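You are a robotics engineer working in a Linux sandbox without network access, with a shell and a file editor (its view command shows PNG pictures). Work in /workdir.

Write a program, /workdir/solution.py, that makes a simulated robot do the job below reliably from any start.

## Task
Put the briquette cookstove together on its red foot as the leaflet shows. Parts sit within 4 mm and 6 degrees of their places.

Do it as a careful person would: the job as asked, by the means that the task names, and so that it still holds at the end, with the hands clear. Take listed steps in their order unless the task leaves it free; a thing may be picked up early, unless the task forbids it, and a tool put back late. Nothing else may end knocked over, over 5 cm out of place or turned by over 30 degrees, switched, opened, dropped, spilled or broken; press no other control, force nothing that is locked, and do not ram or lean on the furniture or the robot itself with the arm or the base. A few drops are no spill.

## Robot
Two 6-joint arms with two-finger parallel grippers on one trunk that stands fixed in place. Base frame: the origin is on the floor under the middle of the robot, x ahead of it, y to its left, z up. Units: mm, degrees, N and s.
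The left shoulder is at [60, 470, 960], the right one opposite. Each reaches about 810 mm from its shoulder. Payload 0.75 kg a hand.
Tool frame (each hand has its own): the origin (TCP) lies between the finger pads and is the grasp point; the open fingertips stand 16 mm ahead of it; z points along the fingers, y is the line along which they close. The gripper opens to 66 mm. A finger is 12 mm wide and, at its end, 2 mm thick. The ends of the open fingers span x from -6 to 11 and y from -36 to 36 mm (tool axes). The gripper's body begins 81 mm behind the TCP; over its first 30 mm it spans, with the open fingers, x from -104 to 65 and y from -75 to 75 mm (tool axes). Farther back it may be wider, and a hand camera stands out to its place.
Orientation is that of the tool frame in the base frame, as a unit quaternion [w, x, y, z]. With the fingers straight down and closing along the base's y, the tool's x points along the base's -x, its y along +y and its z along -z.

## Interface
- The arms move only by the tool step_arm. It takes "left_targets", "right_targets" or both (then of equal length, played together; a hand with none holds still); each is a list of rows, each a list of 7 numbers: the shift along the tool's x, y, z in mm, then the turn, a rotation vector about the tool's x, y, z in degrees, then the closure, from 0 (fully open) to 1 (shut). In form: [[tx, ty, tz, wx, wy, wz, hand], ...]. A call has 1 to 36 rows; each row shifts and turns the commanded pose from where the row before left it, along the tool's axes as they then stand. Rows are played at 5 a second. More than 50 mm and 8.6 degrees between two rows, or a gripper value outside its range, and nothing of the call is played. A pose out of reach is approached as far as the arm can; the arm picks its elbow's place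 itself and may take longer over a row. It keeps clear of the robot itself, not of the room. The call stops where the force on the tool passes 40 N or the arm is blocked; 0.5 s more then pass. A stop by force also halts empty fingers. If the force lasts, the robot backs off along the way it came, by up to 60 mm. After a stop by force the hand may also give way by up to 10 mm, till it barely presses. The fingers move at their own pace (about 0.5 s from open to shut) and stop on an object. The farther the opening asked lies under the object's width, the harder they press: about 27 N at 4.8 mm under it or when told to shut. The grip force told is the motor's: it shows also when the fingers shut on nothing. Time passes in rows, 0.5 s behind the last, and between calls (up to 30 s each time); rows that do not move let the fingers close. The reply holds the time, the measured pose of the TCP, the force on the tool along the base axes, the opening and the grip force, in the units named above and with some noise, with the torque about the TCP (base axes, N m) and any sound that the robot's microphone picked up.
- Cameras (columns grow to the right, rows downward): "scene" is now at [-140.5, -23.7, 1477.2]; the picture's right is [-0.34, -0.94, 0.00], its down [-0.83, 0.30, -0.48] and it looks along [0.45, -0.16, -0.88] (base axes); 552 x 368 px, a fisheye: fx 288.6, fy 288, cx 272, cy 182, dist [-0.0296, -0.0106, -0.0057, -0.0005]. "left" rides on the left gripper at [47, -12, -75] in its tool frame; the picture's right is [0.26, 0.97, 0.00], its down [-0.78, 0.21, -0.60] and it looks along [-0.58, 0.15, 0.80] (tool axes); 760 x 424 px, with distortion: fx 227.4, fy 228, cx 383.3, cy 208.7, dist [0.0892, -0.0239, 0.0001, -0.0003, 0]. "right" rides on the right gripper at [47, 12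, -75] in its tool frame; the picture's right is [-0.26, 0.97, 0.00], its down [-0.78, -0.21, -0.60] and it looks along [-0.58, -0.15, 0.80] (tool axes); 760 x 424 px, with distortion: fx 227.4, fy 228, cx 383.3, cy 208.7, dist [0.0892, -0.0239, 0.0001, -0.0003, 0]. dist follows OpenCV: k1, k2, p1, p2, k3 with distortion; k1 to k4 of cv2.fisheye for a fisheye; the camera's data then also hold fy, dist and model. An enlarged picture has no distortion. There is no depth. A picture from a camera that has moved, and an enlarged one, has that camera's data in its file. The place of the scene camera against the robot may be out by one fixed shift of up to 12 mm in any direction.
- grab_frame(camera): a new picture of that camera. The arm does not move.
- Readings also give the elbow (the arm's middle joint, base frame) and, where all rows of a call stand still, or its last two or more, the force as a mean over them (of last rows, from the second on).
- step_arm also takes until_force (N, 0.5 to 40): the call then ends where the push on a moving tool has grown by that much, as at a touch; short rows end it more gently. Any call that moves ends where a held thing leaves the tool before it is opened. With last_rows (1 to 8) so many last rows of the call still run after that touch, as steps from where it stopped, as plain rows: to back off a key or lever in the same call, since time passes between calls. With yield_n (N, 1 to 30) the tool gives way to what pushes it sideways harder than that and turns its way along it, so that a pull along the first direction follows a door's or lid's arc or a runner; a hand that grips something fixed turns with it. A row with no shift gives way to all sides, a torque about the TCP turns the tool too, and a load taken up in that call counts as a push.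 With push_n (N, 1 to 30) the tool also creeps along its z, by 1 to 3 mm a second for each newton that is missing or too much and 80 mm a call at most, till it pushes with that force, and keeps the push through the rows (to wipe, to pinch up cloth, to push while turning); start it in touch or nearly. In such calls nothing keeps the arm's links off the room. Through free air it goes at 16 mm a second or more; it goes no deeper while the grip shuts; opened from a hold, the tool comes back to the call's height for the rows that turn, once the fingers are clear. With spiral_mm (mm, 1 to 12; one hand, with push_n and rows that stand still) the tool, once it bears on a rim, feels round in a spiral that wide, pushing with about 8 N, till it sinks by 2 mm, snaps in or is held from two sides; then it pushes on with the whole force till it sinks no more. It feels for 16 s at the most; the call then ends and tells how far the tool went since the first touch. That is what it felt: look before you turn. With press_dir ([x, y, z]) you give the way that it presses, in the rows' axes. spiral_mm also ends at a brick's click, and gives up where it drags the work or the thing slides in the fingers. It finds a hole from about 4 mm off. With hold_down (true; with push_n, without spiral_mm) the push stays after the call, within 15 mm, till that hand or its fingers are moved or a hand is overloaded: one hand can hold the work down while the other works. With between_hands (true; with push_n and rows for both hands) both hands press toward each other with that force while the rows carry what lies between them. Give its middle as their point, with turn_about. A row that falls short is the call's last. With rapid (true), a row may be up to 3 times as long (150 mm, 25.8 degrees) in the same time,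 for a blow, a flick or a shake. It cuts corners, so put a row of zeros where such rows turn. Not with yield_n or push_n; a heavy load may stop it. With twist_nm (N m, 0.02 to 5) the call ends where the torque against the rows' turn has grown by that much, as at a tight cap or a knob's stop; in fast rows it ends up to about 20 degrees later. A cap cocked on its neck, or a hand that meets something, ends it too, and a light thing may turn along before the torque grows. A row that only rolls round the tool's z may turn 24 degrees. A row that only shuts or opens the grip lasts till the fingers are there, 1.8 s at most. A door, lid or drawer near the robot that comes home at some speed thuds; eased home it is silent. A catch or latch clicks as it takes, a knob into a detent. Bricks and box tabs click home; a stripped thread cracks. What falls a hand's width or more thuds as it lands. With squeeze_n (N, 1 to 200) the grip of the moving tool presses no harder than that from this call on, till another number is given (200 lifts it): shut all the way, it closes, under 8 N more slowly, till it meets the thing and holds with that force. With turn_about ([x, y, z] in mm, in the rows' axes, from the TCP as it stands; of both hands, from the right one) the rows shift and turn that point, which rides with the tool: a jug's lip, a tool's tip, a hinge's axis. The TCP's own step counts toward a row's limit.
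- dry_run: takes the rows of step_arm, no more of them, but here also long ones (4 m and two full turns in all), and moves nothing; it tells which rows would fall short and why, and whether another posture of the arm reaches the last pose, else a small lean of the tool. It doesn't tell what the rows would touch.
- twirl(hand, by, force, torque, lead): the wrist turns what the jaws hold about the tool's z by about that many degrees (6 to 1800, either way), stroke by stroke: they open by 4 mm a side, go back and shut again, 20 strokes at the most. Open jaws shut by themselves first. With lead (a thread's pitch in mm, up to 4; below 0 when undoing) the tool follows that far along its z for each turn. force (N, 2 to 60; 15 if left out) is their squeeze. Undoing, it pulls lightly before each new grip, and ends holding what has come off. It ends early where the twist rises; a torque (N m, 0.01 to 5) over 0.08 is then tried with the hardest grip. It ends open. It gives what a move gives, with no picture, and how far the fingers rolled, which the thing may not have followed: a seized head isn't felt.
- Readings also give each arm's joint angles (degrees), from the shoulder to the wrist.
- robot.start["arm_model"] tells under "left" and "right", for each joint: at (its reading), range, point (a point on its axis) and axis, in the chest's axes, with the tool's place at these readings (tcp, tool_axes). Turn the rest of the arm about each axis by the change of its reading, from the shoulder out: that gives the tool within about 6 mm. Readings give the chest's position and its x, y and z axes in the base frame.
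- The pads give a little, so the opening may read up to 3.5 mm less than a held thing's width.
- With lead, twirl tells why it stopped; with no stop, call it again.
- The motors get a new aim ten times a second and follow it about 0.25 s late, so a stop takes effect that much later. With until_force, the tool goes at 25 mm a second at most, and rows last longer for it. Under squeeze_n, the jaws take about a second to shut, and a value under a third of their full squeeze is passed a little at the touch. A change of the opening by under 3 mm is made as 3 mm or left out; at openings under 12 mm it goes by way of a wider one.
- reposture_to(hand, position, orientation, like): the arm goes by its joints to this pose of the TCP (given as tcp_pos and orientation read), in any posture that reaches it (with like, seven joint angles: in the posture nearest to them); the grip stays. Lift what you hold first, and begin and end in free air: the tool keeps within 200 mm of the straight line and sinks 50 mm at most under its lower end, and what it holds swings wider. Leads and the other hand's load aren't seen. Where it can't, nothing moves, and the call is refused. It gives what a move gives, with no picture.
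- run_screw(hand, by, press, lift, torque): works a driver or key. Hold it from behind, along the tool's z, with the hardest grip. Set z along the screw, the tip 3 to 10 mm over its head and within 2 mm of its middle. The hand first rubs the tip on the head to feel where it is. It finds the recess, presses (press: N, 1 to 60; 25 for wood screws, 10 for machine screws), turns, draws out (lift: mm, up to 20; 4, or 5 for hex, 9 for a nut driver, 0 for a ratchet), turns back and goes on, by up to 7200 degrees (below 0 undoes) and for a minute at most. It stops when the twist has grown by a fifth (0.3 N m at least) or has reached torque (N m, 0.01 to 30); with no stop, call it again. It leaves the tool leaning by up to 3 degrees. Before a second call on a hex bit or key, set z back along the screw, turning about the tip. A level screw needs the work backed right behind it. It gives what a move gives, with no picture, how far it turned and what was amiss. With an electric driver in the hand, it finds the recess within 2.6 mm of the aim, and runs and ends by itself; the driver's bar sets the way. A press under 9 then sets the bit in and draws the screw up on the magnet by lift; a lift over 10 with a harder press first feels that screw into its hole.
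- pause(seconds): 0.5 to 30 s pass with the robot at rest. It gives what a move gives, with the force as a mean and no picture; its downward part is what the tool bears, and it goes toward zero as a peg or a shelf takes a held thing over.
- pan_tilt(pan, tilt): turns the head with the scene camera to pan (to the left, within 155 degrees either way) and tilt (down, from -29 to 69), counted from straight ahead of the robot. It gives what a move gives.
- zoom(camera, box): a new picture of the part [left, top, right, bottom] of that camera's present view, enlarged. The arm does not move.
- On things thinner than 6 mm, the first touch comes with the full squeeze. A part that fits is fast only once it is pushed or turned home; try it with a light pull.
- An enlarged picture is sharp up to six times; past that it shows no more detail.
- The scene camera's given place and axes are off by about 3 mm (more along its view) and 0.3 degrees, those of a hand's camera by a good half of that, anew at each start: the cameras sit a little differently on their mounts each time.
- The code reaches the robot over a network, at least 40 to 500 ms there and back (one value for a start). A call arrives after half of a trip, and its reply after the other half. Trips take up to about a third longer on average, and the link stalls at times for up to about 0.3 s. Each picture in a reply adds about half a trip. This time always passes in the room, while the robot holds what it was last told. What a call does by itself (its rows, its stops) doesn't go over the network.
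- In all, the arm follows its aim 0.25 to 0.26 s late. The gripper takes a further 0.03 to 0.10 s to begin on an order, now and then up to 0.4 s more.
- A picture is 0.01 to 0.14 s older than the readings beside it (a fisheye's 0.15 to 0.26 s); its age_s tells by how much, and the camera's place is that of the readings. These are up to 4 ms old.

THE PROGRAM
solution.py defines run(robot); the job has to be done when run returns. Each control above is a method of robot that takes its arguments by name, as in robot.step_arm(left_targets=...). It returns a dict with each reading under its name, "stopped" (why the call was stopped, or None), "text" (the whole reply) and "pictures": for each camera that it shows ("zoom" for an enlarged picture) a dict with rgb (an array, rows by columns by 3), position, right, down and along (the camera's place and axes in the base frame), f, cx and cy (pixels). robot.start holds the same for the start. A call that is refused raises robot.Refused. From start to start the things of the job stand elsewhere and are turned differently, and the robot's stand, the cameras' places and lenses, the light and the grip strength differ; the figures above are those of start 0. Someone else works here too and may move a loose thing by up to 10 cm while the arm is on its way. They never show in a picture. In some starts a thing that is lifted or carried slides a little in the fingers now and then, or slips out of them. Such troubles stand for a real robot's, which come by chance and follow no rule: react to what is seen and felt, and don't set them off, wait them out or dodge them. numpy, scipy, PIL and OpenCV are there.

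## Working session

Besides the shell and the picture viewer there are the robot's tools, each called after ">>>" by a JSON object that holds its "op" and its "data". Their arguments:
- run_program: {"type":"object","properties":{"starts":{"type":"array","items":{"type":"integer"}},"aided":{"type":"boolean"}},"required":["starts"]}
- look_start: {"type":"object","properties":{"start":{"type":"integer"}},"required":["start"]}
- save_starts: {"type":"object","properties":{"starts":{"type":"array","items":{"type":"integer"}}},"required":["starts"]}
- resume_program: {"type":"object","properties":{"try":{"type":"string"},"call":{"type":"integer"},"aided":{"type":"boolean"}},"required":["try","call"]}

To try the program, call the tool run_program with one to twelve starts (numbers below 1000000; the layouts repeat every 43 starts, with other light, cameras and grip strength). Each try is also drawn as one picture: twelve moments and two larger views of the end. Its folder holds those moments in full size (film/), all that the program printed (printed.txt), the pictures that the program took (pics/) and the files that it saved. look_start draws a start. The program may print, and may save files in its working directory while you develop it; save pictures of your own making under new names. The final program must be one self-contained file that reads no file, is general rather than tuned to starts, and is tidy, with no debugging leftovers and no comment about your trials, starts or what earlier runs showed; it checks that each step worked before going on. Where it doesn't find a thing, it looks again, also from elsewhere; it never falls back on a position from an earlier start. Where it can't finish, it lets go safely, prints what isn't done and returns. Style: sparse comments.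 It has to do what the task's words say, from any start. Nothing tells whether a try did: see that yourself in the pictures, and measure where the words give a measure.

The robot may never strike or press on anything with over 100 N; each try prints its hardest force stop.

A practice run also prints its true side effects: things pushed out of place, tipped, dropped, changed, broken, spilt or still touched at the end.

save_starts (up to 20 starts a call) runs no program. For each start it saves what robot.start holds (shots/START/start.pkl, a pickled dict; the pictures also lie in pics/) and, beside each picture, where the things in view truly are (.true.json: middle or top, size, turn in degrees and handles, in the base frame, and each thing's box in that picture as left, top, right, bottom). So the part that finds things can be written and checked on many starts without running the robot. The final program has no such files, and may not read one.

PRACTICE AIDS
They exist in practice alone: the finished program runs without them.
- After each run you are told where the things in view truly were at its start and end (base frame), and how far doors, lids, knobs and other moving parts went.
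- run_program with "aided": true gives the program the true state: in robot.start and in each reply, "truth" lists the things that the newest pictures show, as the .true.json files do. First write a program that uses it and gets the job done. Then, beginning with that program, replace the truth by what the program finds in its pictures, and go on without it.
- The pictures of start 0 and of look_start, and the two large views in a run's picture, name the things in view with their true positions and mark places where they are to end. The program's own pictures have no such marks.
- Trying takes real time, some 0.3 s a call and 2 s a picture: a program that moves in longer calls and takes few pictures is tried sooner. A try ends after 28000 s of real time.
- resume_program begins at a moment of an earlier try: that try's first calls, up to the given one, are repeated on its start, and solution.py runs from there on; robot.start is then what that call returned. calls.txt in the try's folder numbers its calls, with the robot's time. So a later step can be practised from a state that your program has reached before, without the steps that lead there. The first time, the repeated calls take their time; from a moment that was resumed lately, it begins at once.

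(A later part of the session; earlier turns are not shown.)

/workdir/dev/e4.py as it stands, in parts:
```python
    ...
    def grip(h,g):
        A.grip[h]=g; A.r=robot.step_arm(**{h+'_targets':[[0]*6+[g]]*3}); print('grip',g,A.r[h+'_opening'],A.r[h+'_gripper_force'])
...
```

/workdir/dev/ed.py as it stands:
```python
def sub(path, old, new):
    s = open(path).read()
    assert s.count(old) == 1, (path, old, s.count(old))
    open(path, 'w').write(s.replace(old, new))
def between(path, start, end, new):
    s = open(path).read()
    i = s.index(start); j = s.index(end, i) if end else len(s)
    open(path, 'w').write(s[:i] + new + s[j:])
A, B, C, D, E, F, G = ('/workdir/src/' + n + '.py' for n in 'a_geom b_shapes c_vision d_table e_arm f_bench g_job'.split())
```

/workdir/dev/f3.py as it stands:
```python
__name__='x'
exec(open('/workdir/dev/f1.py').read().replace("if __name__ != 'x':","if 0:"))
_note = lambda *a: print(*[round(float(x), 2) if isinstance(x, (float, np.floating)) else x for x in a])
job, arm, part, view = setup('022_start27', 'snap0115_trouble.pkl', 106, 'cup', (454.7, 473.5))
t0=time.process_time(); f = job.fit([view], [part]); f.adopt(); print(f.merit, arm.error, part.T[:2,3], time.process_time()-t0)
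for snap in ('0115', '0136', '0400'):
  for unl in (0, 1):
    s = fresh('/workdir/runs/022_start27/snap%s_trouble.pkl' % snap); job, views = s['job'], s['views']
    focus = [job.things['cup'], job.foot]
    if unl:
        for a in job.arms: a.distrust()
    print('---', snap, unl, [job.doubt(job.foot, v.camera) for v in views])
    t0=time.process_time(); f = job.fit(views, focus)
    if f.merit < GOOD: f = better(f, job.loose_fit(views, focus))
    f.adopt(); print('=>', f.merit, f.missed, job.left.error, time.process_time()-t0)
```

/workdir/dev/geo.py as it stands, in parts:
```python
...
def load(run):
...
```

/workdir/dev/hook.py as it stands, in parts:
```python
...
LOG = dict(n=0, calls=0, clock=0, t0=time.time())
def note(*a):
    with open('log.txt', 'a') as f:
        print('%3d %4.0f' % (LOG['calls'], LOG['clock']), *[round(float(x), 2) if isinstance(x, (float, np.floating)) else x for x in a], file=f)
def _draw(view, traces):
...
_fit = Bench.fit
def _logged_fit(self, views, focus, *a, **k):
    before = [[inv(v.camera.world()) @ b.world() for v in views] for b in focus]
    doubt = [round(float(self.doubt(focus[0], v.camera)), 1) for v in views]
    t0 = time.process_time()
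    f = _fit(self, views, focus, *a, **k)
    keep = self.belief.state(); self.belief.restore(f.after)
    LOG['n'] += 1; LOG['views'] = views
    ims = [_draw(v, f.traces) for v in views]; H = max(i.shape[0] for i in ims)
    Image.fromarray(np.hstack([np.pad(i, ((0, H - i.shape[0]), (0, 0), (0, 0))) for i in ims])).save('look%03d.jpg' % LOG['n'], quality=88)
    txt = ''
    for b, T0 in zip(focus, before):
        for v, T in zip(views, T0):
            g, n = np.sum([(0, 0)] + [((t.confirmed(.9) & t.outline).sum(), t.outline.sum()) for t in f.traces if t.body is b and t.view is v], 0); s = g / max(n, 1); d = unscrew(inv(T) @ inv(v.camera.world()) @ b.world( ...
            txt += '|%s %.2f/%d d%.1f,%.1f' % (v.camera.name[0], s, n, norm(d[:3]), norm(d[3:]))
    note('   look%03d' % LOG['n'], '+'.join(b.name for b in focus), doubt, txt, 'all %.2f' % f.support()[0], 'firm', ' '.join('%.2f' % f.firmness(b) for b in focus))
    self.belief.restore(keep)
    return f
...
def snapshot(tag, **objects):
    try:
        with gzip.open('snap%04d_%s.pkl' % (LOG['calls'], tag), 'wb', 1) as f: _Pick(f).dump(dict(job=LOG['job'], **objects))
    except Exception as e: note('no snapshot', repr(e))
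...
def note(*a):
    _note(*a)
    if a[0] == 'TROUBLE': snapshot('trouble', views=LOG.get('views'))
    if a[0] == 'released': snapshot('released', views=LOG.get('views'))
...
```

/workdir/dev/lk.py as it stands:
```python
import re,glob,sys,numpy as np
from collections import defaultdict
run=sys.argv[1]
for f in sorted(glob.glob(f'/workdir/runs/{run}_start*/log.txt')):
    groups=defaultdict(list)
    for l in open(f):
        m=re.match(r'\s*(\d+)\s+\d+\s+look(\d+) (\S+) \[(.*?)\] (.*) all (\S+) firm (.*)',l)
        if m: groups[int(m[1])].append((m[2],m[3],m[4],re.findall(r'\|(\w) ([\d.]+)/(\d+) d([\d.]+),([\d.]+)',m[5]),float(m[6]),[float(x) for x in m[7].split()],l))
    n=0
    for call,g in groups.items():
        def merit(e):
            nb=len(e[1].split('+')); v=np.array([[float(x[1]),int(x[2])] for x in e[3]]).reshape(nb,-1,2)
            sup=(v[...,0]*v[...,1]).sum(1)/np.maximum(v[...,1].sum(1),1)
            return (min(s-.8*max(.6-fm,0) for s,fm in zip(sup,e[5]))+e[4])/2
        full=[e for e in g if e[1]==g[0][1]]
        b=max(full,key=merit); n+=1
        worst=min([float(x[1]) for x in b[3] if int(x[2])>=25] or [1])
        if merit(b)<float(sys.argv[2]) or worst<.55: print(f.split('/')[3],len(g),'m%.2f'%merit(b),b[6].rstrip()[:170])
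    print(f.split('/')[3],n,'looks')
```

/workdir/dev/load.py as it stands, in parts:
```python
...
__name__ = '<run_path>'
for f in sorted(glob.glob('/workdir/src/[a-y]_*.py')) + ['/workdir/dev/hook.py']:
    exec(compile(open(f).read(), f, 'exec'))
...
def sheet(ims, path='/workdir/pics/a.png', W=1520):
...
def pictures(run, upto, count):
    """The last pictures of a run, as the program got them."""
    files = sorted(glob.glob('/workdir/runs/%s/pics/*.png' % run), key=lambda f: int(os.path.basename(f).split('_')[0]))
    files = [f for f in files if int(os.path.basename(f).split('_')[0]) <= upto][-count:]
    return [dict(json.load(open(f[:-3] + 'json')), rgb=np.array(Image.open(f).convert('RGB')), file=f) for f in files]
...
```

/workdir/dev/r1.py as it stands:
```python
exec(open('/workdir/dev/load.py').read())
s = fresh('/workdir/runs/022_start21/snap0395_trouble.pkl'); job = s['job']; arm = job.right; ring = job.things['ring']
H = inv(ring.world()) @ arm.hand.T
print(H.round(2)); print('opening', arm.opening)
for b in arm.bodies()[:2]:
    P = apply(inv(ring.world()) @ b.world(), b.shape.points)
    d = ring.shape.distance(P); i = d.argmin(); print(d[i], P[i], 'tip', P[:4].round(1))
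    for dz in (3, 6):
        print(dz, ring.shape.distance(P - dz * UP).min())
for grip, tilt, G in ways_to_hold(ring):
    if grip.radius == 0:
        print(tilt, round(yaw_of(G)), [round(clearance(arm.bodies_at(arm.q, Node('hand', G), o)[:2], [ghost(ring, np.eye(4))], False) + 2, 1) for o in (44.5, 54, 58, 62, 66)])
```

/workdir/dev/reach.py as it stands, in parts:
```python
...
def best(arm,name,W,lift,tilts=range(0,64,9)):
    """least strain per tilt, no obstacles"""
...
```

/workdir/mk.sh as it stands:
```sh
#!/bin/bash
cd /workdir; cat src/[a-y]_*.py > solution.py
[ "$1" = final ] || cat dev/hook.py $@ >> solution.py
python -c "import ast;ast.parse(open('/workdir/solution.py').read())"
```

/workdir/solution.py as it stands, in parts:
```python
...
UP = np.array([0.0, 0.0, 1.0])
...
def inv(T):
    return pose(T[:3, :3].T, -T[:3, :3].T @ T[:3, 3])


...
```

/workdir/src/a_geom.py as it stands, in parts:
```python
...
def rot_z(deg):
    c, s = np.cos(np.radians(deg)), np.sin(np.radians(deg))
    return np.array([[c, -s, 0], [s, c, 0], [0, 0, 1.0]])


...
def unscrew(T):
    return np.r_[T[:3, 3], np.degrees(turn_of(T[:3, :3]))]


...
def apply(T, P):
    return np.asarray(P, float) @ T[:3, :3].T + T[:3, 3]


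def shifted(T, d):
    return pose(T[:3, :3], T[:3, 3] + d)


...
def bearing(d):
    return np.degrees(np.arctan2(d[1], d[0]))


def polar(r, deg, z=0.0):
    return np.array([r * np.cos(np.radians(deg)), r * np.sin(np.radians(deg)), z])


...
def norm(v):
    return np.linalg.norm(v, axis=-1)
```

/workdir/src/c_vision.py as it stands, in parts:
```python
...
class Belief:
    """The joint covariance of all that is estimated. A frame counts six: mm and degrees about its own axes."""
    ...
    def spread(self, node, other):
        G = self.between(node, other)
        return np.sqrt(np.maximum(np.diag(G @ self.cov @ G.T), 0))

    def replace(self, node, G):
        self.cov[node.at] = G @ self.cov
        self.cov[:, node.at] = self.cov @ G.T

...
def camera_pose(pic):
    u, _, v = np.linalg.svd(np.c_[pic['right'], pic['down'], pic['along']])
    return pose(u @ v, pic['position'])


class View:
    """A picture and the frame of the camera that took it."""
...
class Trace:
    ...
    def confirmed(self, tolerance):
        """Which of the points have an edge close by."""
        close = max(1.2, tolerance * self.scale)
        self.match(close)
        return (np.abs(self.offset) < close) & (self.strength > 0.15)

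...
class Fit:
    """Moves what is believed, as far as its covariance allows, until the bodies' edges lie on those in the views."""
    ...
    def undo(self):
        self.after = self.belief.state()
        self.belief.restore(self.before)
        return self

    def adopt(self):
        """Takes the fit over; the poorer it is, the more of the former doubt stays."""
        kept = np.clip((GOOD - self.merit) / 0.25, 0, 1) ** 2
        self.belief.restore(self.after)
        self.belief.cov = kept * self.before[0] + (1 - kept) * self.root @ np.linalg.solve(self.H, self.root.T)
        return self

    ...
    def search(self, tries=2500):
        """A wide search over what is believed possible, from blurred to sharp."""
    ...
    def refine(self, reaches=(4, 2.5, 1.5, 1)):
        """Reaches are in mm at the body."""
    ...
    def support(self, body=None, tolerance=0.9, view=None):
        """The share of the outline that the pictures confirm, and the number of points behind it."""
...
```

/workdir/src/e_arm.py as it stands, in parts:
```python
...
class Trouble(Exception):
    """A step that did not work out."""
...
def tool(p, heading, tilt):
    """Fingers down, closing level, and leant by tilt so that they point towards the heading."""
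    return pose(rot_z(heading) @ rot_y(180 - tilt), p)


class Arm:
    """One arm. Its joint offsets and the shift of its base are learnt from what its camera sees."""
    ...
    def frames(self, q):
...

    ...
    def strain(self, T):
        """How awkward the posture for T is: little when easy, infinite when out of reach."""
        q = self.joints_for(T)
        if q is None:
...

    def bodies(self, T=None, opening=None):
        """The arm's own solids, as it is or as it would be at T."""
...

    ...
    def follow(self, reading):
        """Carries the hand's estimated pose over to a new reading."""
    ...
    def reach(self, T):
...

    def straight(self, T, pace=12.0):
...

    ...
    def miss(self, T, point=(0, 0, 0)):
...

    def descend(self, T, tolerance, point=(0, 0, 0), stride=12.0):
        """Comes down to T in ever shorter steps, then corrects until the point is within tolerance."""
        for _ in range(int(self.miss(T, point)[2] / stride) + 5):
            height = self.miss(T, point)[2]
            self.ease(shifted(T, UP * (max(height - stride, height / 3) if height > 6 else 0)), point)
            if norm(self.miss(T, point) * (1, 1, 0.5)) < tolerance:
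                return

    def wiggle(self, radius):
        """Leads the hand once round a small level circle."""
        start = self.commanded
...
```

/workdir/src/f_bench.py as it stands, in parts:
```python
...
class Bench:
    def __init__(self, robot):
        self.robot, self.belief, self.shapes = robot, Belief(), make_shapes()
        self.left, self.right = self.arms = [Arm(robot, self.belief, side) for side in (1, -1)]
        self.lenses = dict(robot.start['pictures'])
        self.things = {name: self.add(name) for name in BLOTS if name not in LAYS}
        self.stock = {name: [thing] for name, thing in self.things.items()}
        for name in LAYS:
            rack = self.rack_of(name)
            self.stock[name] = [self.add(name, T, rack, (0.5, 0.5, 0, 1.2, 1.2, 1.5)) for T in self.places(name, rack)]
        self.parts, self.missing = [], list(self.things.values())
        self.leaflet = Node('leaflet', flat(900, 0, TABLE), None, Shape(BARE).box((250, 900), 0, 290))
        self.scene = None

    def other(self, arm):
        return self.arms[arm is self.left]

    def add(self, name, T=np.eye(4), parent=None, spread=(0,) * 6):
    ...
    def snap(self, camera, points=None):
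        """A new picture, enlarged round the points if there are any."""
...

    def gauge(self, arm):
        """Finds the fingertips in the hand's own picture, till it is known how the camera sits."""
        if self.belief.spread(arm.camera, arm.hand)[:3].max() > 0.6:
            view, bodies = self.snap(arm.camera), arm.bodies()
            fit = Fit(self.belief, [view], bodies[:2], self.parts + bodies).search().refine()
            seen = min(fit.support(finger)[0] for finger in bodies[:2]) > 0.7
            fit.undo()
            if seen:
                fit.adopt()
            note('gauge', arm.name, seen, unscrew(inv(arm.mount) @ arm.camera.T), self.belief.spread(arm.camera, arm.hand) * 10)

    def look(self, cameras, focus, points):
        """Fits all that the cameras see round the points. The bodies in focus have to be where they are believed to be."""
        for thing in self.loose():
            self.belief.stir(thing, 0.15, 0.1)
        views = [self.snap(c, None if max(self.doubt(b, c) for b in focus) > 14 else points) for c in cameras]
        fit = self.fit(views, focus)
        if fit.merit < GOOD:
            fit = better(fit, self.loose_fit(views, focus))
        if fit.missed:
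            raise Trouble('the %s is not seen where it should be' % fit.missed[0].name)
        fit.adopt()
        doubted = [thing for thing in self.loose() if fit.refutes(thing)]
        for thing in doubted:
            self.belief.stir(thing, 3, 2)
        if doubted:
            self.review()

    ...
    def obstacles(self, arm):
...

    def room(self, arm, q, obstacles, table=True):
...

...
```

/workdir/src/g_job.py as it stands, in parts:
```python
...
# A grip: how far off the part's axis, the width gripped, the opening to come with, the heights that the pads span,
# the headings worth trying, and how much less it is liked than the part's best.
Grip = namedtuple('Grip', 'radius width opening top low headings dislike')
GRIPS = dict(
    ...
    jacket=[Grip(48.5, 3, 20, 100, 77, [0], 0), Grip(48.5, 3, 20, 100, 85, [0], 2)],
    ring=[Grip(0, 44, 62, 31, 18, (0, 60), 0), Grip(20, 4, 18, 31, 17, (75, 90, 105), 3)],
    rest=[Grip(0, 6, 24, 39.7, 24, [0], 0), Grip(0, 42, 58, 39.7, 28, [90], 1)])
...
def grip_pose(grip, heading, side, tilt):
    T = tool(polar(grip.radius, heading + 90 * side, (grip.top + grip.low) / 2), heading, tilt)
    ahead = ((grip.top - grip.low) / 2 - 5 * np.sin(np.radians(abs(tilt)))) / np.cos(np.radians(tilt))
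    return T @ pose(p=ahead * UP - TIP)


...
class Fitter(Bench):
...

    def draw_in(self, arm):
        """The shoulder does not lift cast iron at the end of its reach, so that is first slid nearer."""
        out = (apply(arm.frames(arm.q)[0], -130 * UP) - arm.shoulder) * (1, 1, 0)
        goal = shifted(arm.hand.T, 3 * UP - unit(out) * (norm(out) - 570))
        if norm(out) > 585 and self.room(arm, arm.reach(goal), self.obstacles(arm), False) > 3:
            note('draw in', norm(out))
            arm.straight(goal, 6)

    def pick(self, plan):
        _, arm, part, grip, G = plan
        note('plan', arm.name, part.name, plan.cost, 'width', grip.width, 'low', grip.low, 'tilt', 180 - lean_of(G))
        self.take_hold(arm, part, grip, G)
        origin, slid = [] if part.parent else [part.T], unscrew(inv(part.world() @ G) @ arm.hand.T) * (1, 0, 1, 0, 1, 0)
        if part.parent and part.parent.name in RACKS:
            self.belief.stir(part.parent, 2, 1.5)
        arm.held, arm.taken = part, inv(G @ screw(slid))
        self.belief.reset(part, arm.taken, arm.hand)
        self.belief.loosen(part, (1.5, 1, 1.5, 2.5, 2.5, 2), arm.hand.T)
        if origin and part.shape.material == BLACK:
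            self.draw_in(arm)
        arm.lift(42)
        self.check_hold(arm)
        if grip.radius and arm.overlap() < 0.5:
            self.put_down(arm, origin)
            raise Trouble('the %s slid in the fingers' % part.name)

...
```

```bash
cd /workdir && cat > /tmp/e3.py <<'E'
exec(open('/workdir/dev/ed.py').read())
between(G, "    def draw_in(self", "    def pick(self", '''    def draw_in(self, arm):
        """The shoulder does not lift cast iron at the end of its reach, so that is first slid nearer, where there is room."""
        out = (apply(arm.frames(arm.q)[0], -130 * UP) - arm.shoulder) * (1, 1, 0)
        if norm(out) > 585:
            goals = [shifted(arm.hand.T, 3 * UP - polar((norm(out) - 570) / np.cos(np.radians(a)), bearing(out) + a))
                     for a in (0, 15, -15, 30, -30, 45, -45)]
            goal = max((T for T in goals if arm.strain(T) < np.inf), default=goals[0],
                       key=lambda T: min(self.room(arm, arm.reach(T), self.obstacles(arm), False), 6))
            note('draw in', norm(out), arm.miss(goal), self.room(arm, arm.reach(goal), self.obstacles(arm), False))
            arm.straight(goal, 6)

''')
sub(G, """# the headings worth trying, and how much less it is liked than the part's best.
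Grip = namedtuple('Grip', 'radius width opening top low headings dislike')""",
"""# the headings worth trying, how much less it is liked than the part's best, and how far it is shifted along the heading.
Grip = namedtuple('Grip', 'radius width opening top low headings dislike shift', defaults=[0])""")
sub(G, "ring=[Grip(0, 44, 62, 31, 18, (0, 60), 0), Grip(20,", "ring=[Grip(0, 44, 66, 31, 18, [0], 0, 2.5), Grip(0, 44, 66, 31, 18, [60], 0, -2.5),\n          Grip(20,")
sub(G, "    T = tool(polar(grip.radius, heading + 90 * side, (grip.top + grip.low) / 2), heading, tilt)", "    T = tool(rot_z(heading) @ (grip.shift, grip.radius * side, (grip.top + grip.low) / 2), heading, tilt)")
sub(E, """            if norm(self.miss(T, point) * (1, 1, 0.5)) < tolerance:
                return
""", """            if norm(self.miss(T, point) * (1, 1, 0.5)) < tolerance:
                return
            if self.force[2] > 18 and self.miss(T, point)[2] > max(height - 1, 3):
                raise Trouble('the %s hand has come down on something' % self.name)
""")
E
python /tmp/e3.py; python dev/r1.py | tail -14; cat dev/g1.py; python - <<'E'
import pickle,glob,numpy as np
for f in sorted(glob.glob('/workdir/runs/022_*/plays.pkl')):
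    P=pickle.load(open(f,'rb'))
    print(f.split('/')[3], [(p[1],round(p[-1][2])) for p in P if p[-1][2]>15])
E
```

```text
0 0 [np.float64(0.3), np.float64(4.0), np.float64(4.9), np.float64(4.9), np.float64(4.9)]
9 0 [np.float64(0.2), np.float64(3.7), np.float64(4.4), np.float64(4.7), np.float64(4.9)]
18 0 [np.float64(0.2), np.float64(3.3), np.float64(3.6), np.float64(3.9), np.float64(4.9)]
27 0 [np.float64(0.2), np.float64(2.5), np.float64(2.5), np.float64(3.1), np.float64(4.1)]
36 0 [np.float64(0.2), np.float64(1.1), np.float64(1.5), np.float64(2.5), np.float64(3.5)]
45 0 [np.float64(0.2), np.float64(0.1), np.float64(1.1), np.float64(1.8), np.float64(1.8)]
54 0 [np.float64(-0.6), np.float64(-0.6), np.float64(-0.6), np.float64(-0.3), np.float64(0.7)]
0 0 [np.float64(0.3), np.float64(2.7), np.float64(3.7), np.float64(4.7), np.float64(4.9)]
9 60 [np.float64(0.3), np.float64(3.3), np.float64(4.3), np.float64(4.9), np.float64(4.9)]
18 60 [np.float64(0.3), np.float64(3.9), np.float64(4.9), np.float64(4.9), np.float64(4.9)]
27 60 [np.float64(0.3), np.float64(3.7), np.float64(4.7), np.float64(4.9), np.float64(4.9)]
36 60 [np.float64(0.3), np.float64(3.7), np.float64(4.7), np.float64(4.9), np.float64(4.9)]
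45 60 [np.float64(0.3), np.float64(3.8), np.float64(4.8), np.float64(4.9), np.float64(4.9)]
54 60 [np.float64(0.2), np.float64(3.9), np.float64(4.9), np.float64(4.9), np.float64(4.9)]
exec(open('/workdir/dev/load.py').read())
np.set_printoptions(precision=2)
m,E=pickle.load(open('/workdir/dev/finger_fit.pkl','rb')); K={s:i for i,s in enumerate((17,0,1,2,3,4,5,6))}
ims=[]
for s in range(30):
    class R: start=pickle.load(open('/workdir/shots/%d/start.pkl'%s,'rb'))
    bel=Belief()
    for side in (1,-1):
        arm=Arm(R,bel,side); view=View(R.start['pictures'][arm.name],arm.camera); bodies=arm.bodies(); t0=time.time()
        fit=Fit(bel,[view],bodies[:2],bodies).search().refine()
        sup=[fit.support(f) for f in bodies[:2]]
        if min(a for a,_ in sup)<.85 or s==17: ims.append(_draw(view,fit.traces))
        fit.undo().adopt()
        print(s,arm.name[0],'%.2f/%d %.2f/%d'%(*sup[0],*sup[1]),apply(inv(arm.camera.T),TIP)-apply(inv(arm.mount),TIP),bel.spread(arm.camera,arm.hand)[:3],
              apply(inv(arm.mount@screw(E[2*K[s]+(side<0)])),TIP)-apply(inv(arm.mount),TIP) if s in K else '','%.2fs'%(time.time()-t0))
sheet(ims[:8])
022_start13 [(40, 17)]
022_start17 []
022_start20 [(641, 17)]
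022_start21 [(392, 20), (393, 28), (394, 34)]
022_start22 []
022_start23 []
022_start24 []
022_start25 [(500, 16), (501, 18), (570, 17), (571, 16)]
022_start26 []
022_start27 []
022_start3 [(130, 15)]
022_start8 [(521, 15)]
```

```bash
cd /workdir && cat > dev/g3.py <<'E'
exec(open('/workdir/dev/load.py').read())
ims=[]
for idx in (163,216,269,319):
    class R: start=pickle.load(open('/workdir/shots/13/start.pkl','rb'))
    bel=Belief(); arm=Arm(R,bel,1); pic=pictures('022_start13',idx,1)[0]
    view=View(pic,arm.camera); arm.follow(camera_pose(pic)@inv(arm.mount)); bodies=arm.bodies()
    fit=Fit(bel,[view],bodies[:2],bodies).search().refine()
    print([fit.support(f) for f in bodies[:2]], unscrew(inv(arm.mount)@arm.camera.T)); ims.append(_draw(view,fit.traces))
sheet(ims)
E
python dev/g3.py
```

```text
[(np.float64(0.8333333333333334), np.float64(48.0)), (np.float64(0.8849557522123896), np.float64(33.89999999999999))] [-1.7 -0.6  1.7  0.2 -0.1 -0. ]
[(np.float64(0.8125), np.float64(48.0)), (np.float64(0.8441558441558441), np.float64(30.8))] [-1.7 -0.4  0.9  0.2 -0.1 -0. ]
[(np.float64(1.0), np.float64(49.0)), (np.float64(0.9016393442622952), np.float64(36.599999999999994))] [ 0.6 -2.3  8.   0.1 -0.1  0.4]
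[(np.float64(1.0), np.float64(48.0)), (np.float64(0.7674418604651163), np.float64(43.0))] [-1.7 -0.6  1.2  0.1 -0.1 -0. ]
```

View /workdir/pics/a.png

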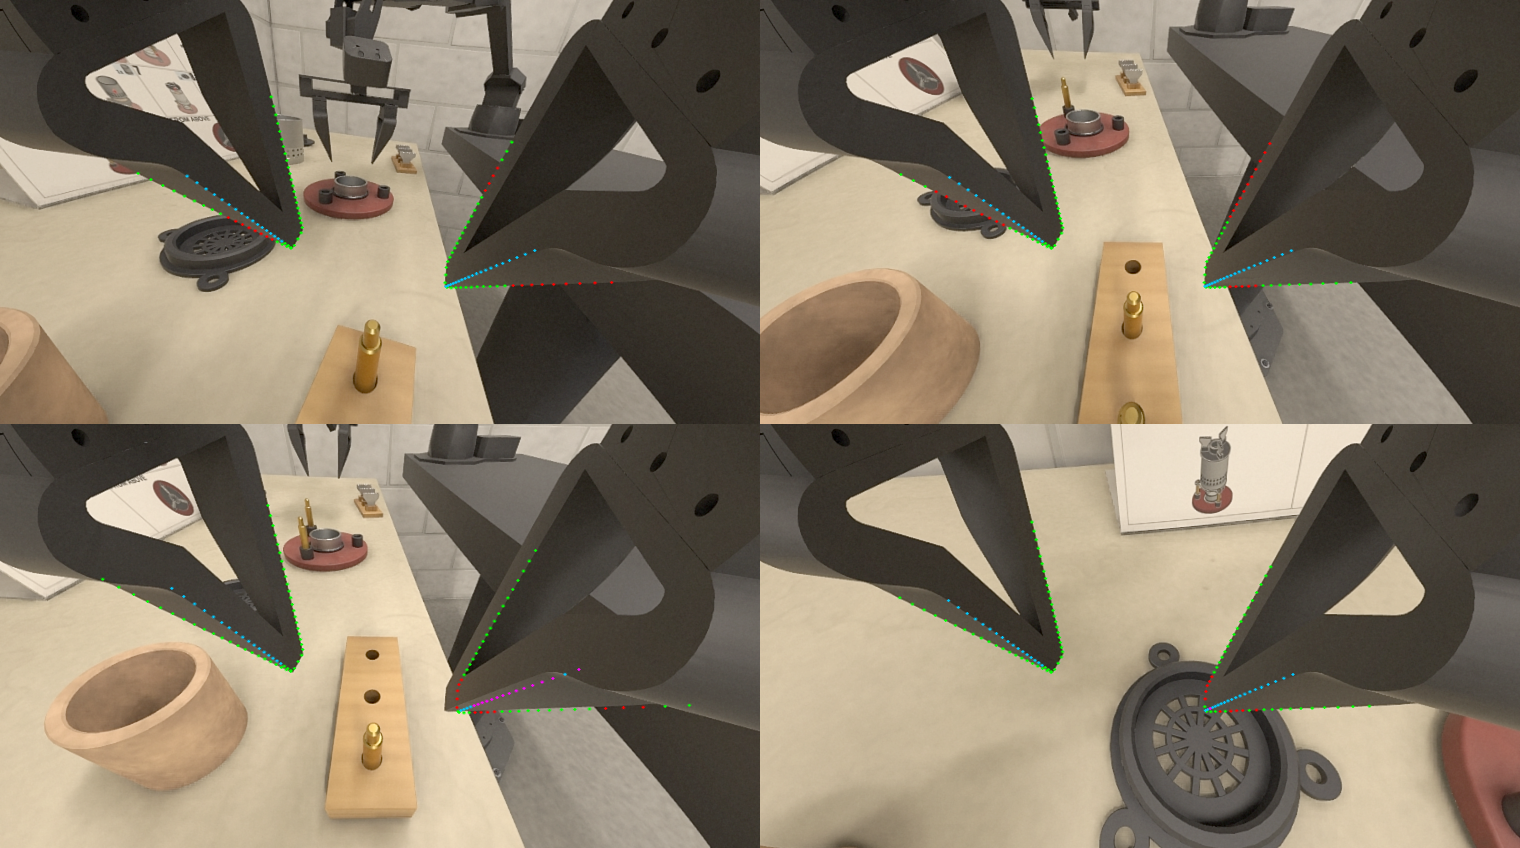

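```bash
cd /workdir && cat > dev/g4.py <<'E'
exec(open('/workdir/dev/load.py').read())
for s in range(30):
    class R: start=pickle.load(open('/workdir/shots/%d/start.pkl'%s,'rb'))
    bel=Belief(); txt=''
    for side in (1,-1):
        arm=Arm(R,bel,side); view=View(R.start['pictures'][arm.name],arm.camera); bodies=arm.bodies()
        fit=Fit(bel,[view],bodies[:2],bodies).search().refine()
        txt+=' | %s %s x2 %4.1f %s'%(arm.name[0], ['%.2f'%t.confirmed(.9).mean() for t in fit.traces], fit.x@fit.x, unscrew(inv(arm.mount)@arm.camera.T)[:3])
    print(s,txt)
E
python dev/g4.py; grep -h gauge runs/022_start3/log.txt runs/022_start2[0-2]/log.txt
```

```text
0  | l ['0.94', '0.97'] x2  2.7 [-0.1 -0.3  3.2] | r ['0.90', '0.95'] x2  2.5 [-1.4  0.3  2.5]
1  | l ['0.98', '0.79'] x2  2.4 [ 2.1  0.1 -0.3] | r ['0.95', '0.89'] x2  5.9 [0.8 1.7 4.3]
2  | l ['1.00', '0.85'] x2  5.5 [1.5 2.  3. ] | r ['1.00', '0.95'] x2  0.3 [ 0.3  0.3 -0.8]
3  | l ['0.97', '0.75'] x2  3.6 [-1.  -1.7 -1. ] | r ['0.97', '0.88'] x2  0.9 [-1.1  0.1 -1.1]
4  | l ['0.89', '0.88'] x2  4.5 [-0.3 -2.   2.8] | r ['0.70', '0.88'] x2  0.6 [0.6 0.5 1.1]
5  | l ['0.98', '1.00'] x2  0.4 [ 0.   0.1 -1. ] | r ['1.00', '0.94'] x2  6.9 [ 2.8 -1.9  1.2]
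6  | l ['0.97', '0.90'] x2  1.1 [-0.5 -1.2 -0.8] | r ['0.92', '0.94'] x2  2.7 [ 1.2 -1.1 -2.2]
7  | l ['0.97', '0.87'] x2 10.1 [-0.1  1.6  6.3] | r ['0.89', '0.94'] x2  0.3 [-0.4 -0.4  0.7]
8  | l ['1.00', '0.97'] x2  4.2 [ 1.7  2.1 -0.7] | r ['0.94', '0.91'] x2  1.6 [ 0.3 -0.2 -2.6]
9  | l ['1.00', '0.89'] x2  3.3 [-0.6 -0.9  3.5] | r ['0.98', '0.97'] x2  6.9 [-2.1  1.1  4.2]
10  | l ['0.97', '0.83'] x2  5.0 [2.3 0.6 2.7] | r ['0.94', '0.86'] x2  1.3 [-0.4 -0.7  2.1]
11  | l ['0.92', '0.84'] x2  3.9 [-1.  -0.5  3.7] | r ['0.97', '1.00'] x2  2.7 [ 1.6 -1.1 -1.5]
12  | l ['0.94', '0.97'] x2  3.0 [-2.  -0.7 -1. ] | r ['0.97', '0.98'] x2  2.8 [-0.9 -0.9  3. ]
13  | l ['0.97', '0.83'] x2  2.8 [-1.7 -0.7  1.7] | r ['0.89', '0.82'] x2  1.3 [0.8 0.9 1.4]
14  | l ['0.98', '0.89'] x2  3.2 [-1.4  0.6  3.1] | r ['0.86', '0.86'] x2  2.1 [ 0.2 -1.9 -0.5]
15  | l ['0.98', '0.79'] x2  3.7 [ 0.9  2.3 -1.5] | r ['1.00', '0.98'] x2  2.5 [-1.7 -1.1 -1.1]
16  | l ['0.97', '0.87'] x2  0.7 [-1.   0.4 -0.4] | r ['0.84', '0.98'] x2  3.1 [ 0.1 -2.   1.6]
17  | l ['1.00', '1.00'] x2  8.2 [ 0.6  3.7 -1.4] | r ['0.92', '0.92'] x2  1.4 [-1.2 -1.  -0.7]
18  | l ['0.97', '1.00'] x2  1.5 [ 1.1 -1.2  0.2] | r ['0.71', '0.80'] x2  4.6 [2.8 0.6 1.1]
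19  | l ['1.00', '0.92'] x2  0.9 [ 0.7 -0.5 -0.1] | r ['0.72', '0.91'] x2  2.9 [-0.5 -2.1  1.6]
20  | l ['0.98', '0.92'] x2  6.0 [1.8 1.9 3. ] | r ['0.84', '0.89'] x2  1.0 [-0.3 -0.4  2.1]
21  | l ['0.97', '0.85'] x2  5.4 [ 0.4 -2.1  3.4] | r ['0.97', '0.85'] x2  0.4 [ 0.1  0.4 -0.7]
22  | l ['0.97', '1.00'] x2  4.0 [-1.   0.2  3.7] | r ['0.95', '0.92'] x2  1.2 [ 0.5 -0.7  1.9]
23  | l ['0.98', '0.86'] x2  1.4 [ 1.  -1.1 -0.2] | r ['0.86', '0.75'] x2  4.0 [ 0.7 -0.2  4.1]
24  | l ['0.95', '0.98'] x2  1.0 [0.9 0.1 0.5] | r ['1.00', '0.83'] x2  0.6 [-0.2 -0.5  0.6]
25  | l ['1.00', '0.79'] x2  1.6 [1.3 0.9 0.9] | r ['0.98', '0.88'] x2  0.7 [0.1 0.1 1.6]
26  | l ['0.91', '1.00'] x2  5.0 [2.7 0.2 1.9] | r ['0.97', '0.92'] x2  2.8 [ 0.7 -0.8  3. ]
27  | l ['0.95', '1.00'] x2  3.5 [ 0.7 -2.  -1.1] | r ['0.95', '0.92'] x2  1.3 [0.3 1.4 0.9]
28  | l ['0.98', '0.98'] x2  5.0 [-1.9  0.6  3.6] | r ['1.00', '0.91'] x2  1.4 [-0.3 -1.4  0. ]
29  | l ['0.88', '1.00'] x2  5.1 [-1.8 -1.6  2.7] | r ['0.92', '0.74'] x2  1.6 [ 0.1 -1.2  2. ]
 24   31 gauge left True [-0.9 -1.7 -0.9  0.2 -0.   0.2] [3.9 3.3 4.9 1.9 2.1 1.4]
 97  104 gauge right True [-1.1  0.1 -0.9  0.1 -0.  -0. ] [4.  3.3 4.9 1.9 2.1 1.4]
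 21   30 gauge left True [ 1.8  1.9  2.9 -0.   0.1  0.1] [3.9 3.3 5.  1.9 2.1 1.4]
 47   71 gauge right True [-0.4 -0.3  2.2  0.   0.  -0.1] [3.8 3.2 4.8 1.8 2.1 1.4]
 24   30 gauge left True [ 0.4 -2.3  3.6  0.1  0.   0.1] [3.9 3.1 4.7 1.9 2.2 1.4]
 55   73 gauge right True [ 0.1  0.5 -0.6  0.1 -0.  -0.1] [3.9 3.3 5.  1.9 2.1 1.4]
 24   29 gauge right True [ 0.4 -0.6  2.   0.1  0.1 -0.1] [3.8 3.1 4.8 1.9 2.1 1.3]
 86  108 gauge left True [-1.   0.2  3.5  0.1 -0.1  0.1] [3.8 3.2 4.9 1.9 2.1 1.4]
```

```bash
cd /workdir && cat > /tmp/e4.py <<'E'
exec(open('/workdir/dev/ed.py').read())
between(F, "    def gauge(self", "    def look(self", '''    def gauge(self, arm, view=None):
        """Finds the fingertips in the hand's own picture, till it is known how the camera sits."""
        if self.belief.spread(arm.camera, arm.hand)[:3].max() > 0.6:
            view, bodies = view or self.snap(arm.camera), arm.bodies()
            fit = Fit(self.belief, [view], bodies[:2], self.parts + bodies).search().refine()
            seen = sum(t.confirmed(0.9).mean() > 0.78 for t in fit.traces) == 2
            fit.undo()
            if seen:
                fit.adopt()
            note('gauge', arm.name, seen, unscrew(inv(arm.mount) @ arm.camera.T), self.belief.spread(arm.camera, arm.hand) * 10)

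''')
sub(F, """        self.scene = None

""", """        self.scene = None
        for arm in self.arms:
            self.gauge(arm, View(self.lenses[arm.name], arm.camera))

""")
s=open('/workdir/dev/hook.py').read()
s=s.replace("""    f = _fit(self, views, focus, *a, **k)
""","""    f = _fit(self, views, focus, *a, **k)
    if f.merit < .75 and LOG.get('weak') != LOG['calls'] and LOG['calls']:
        LOG['weak'] = LOG['calls']; snapshot('weak', views=views, focus=focus)
""").replace("'all %.2f' % f.support()[0],", "'all %.2f' % f.support()[0], 'm%.2f' % f.merit,")
open('/workdir/dev/hook.py','w').write(s)
s=open('/workdir/dev/lk.py').read().replace(r"all (\S+) firm", r"all (\S+)(?: m\S+)? firm"); open('/workdir/dev/lk.py','w').write(s)
E
python /tmp/e4.py; ./mk.sh; cp -r src bak/src_023; python dev/f3.py 2>&1 | grep "=>\|Error\|Trace"
```

```text
=> 0.1769352188780201 [<<run_path>.Node object at 0x7f46de20c4b0>] [ 2.1 -0.3 -0.1  0.4 -1.7  1.2  3.1  7.   0.8] 21.745701163
=> 0.9459958646005158 [] [ 1.3 -0.1  0.1 -0.5  0.4 -0.4 -1.9  5.6  0.5] 6.182493178000001
=> 0.9313881603596853 [] [ 2.  -0.1 -0.1  0.6 -1.8  0.5  2.8  6.7  1.1] 6.8353039780000024
=> 0.9356073676365042 [] [ 1.2 -0.1 -0.   0.   0.6 -0.9 -1.8  5.9  1.2] 1.1592876719999978
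=> 0.9288633660662635 [] [ 1.6  0.1 -0.3  0.  -1.5  0.8  4.9 10.2  1.8] 5.805770848999998
=> 0.9275323696465585 [] [ 1.4  0.1 -0.3 -2.6  1.3  0.7  5.1  9.9  2.1] 4.826840087999997
```

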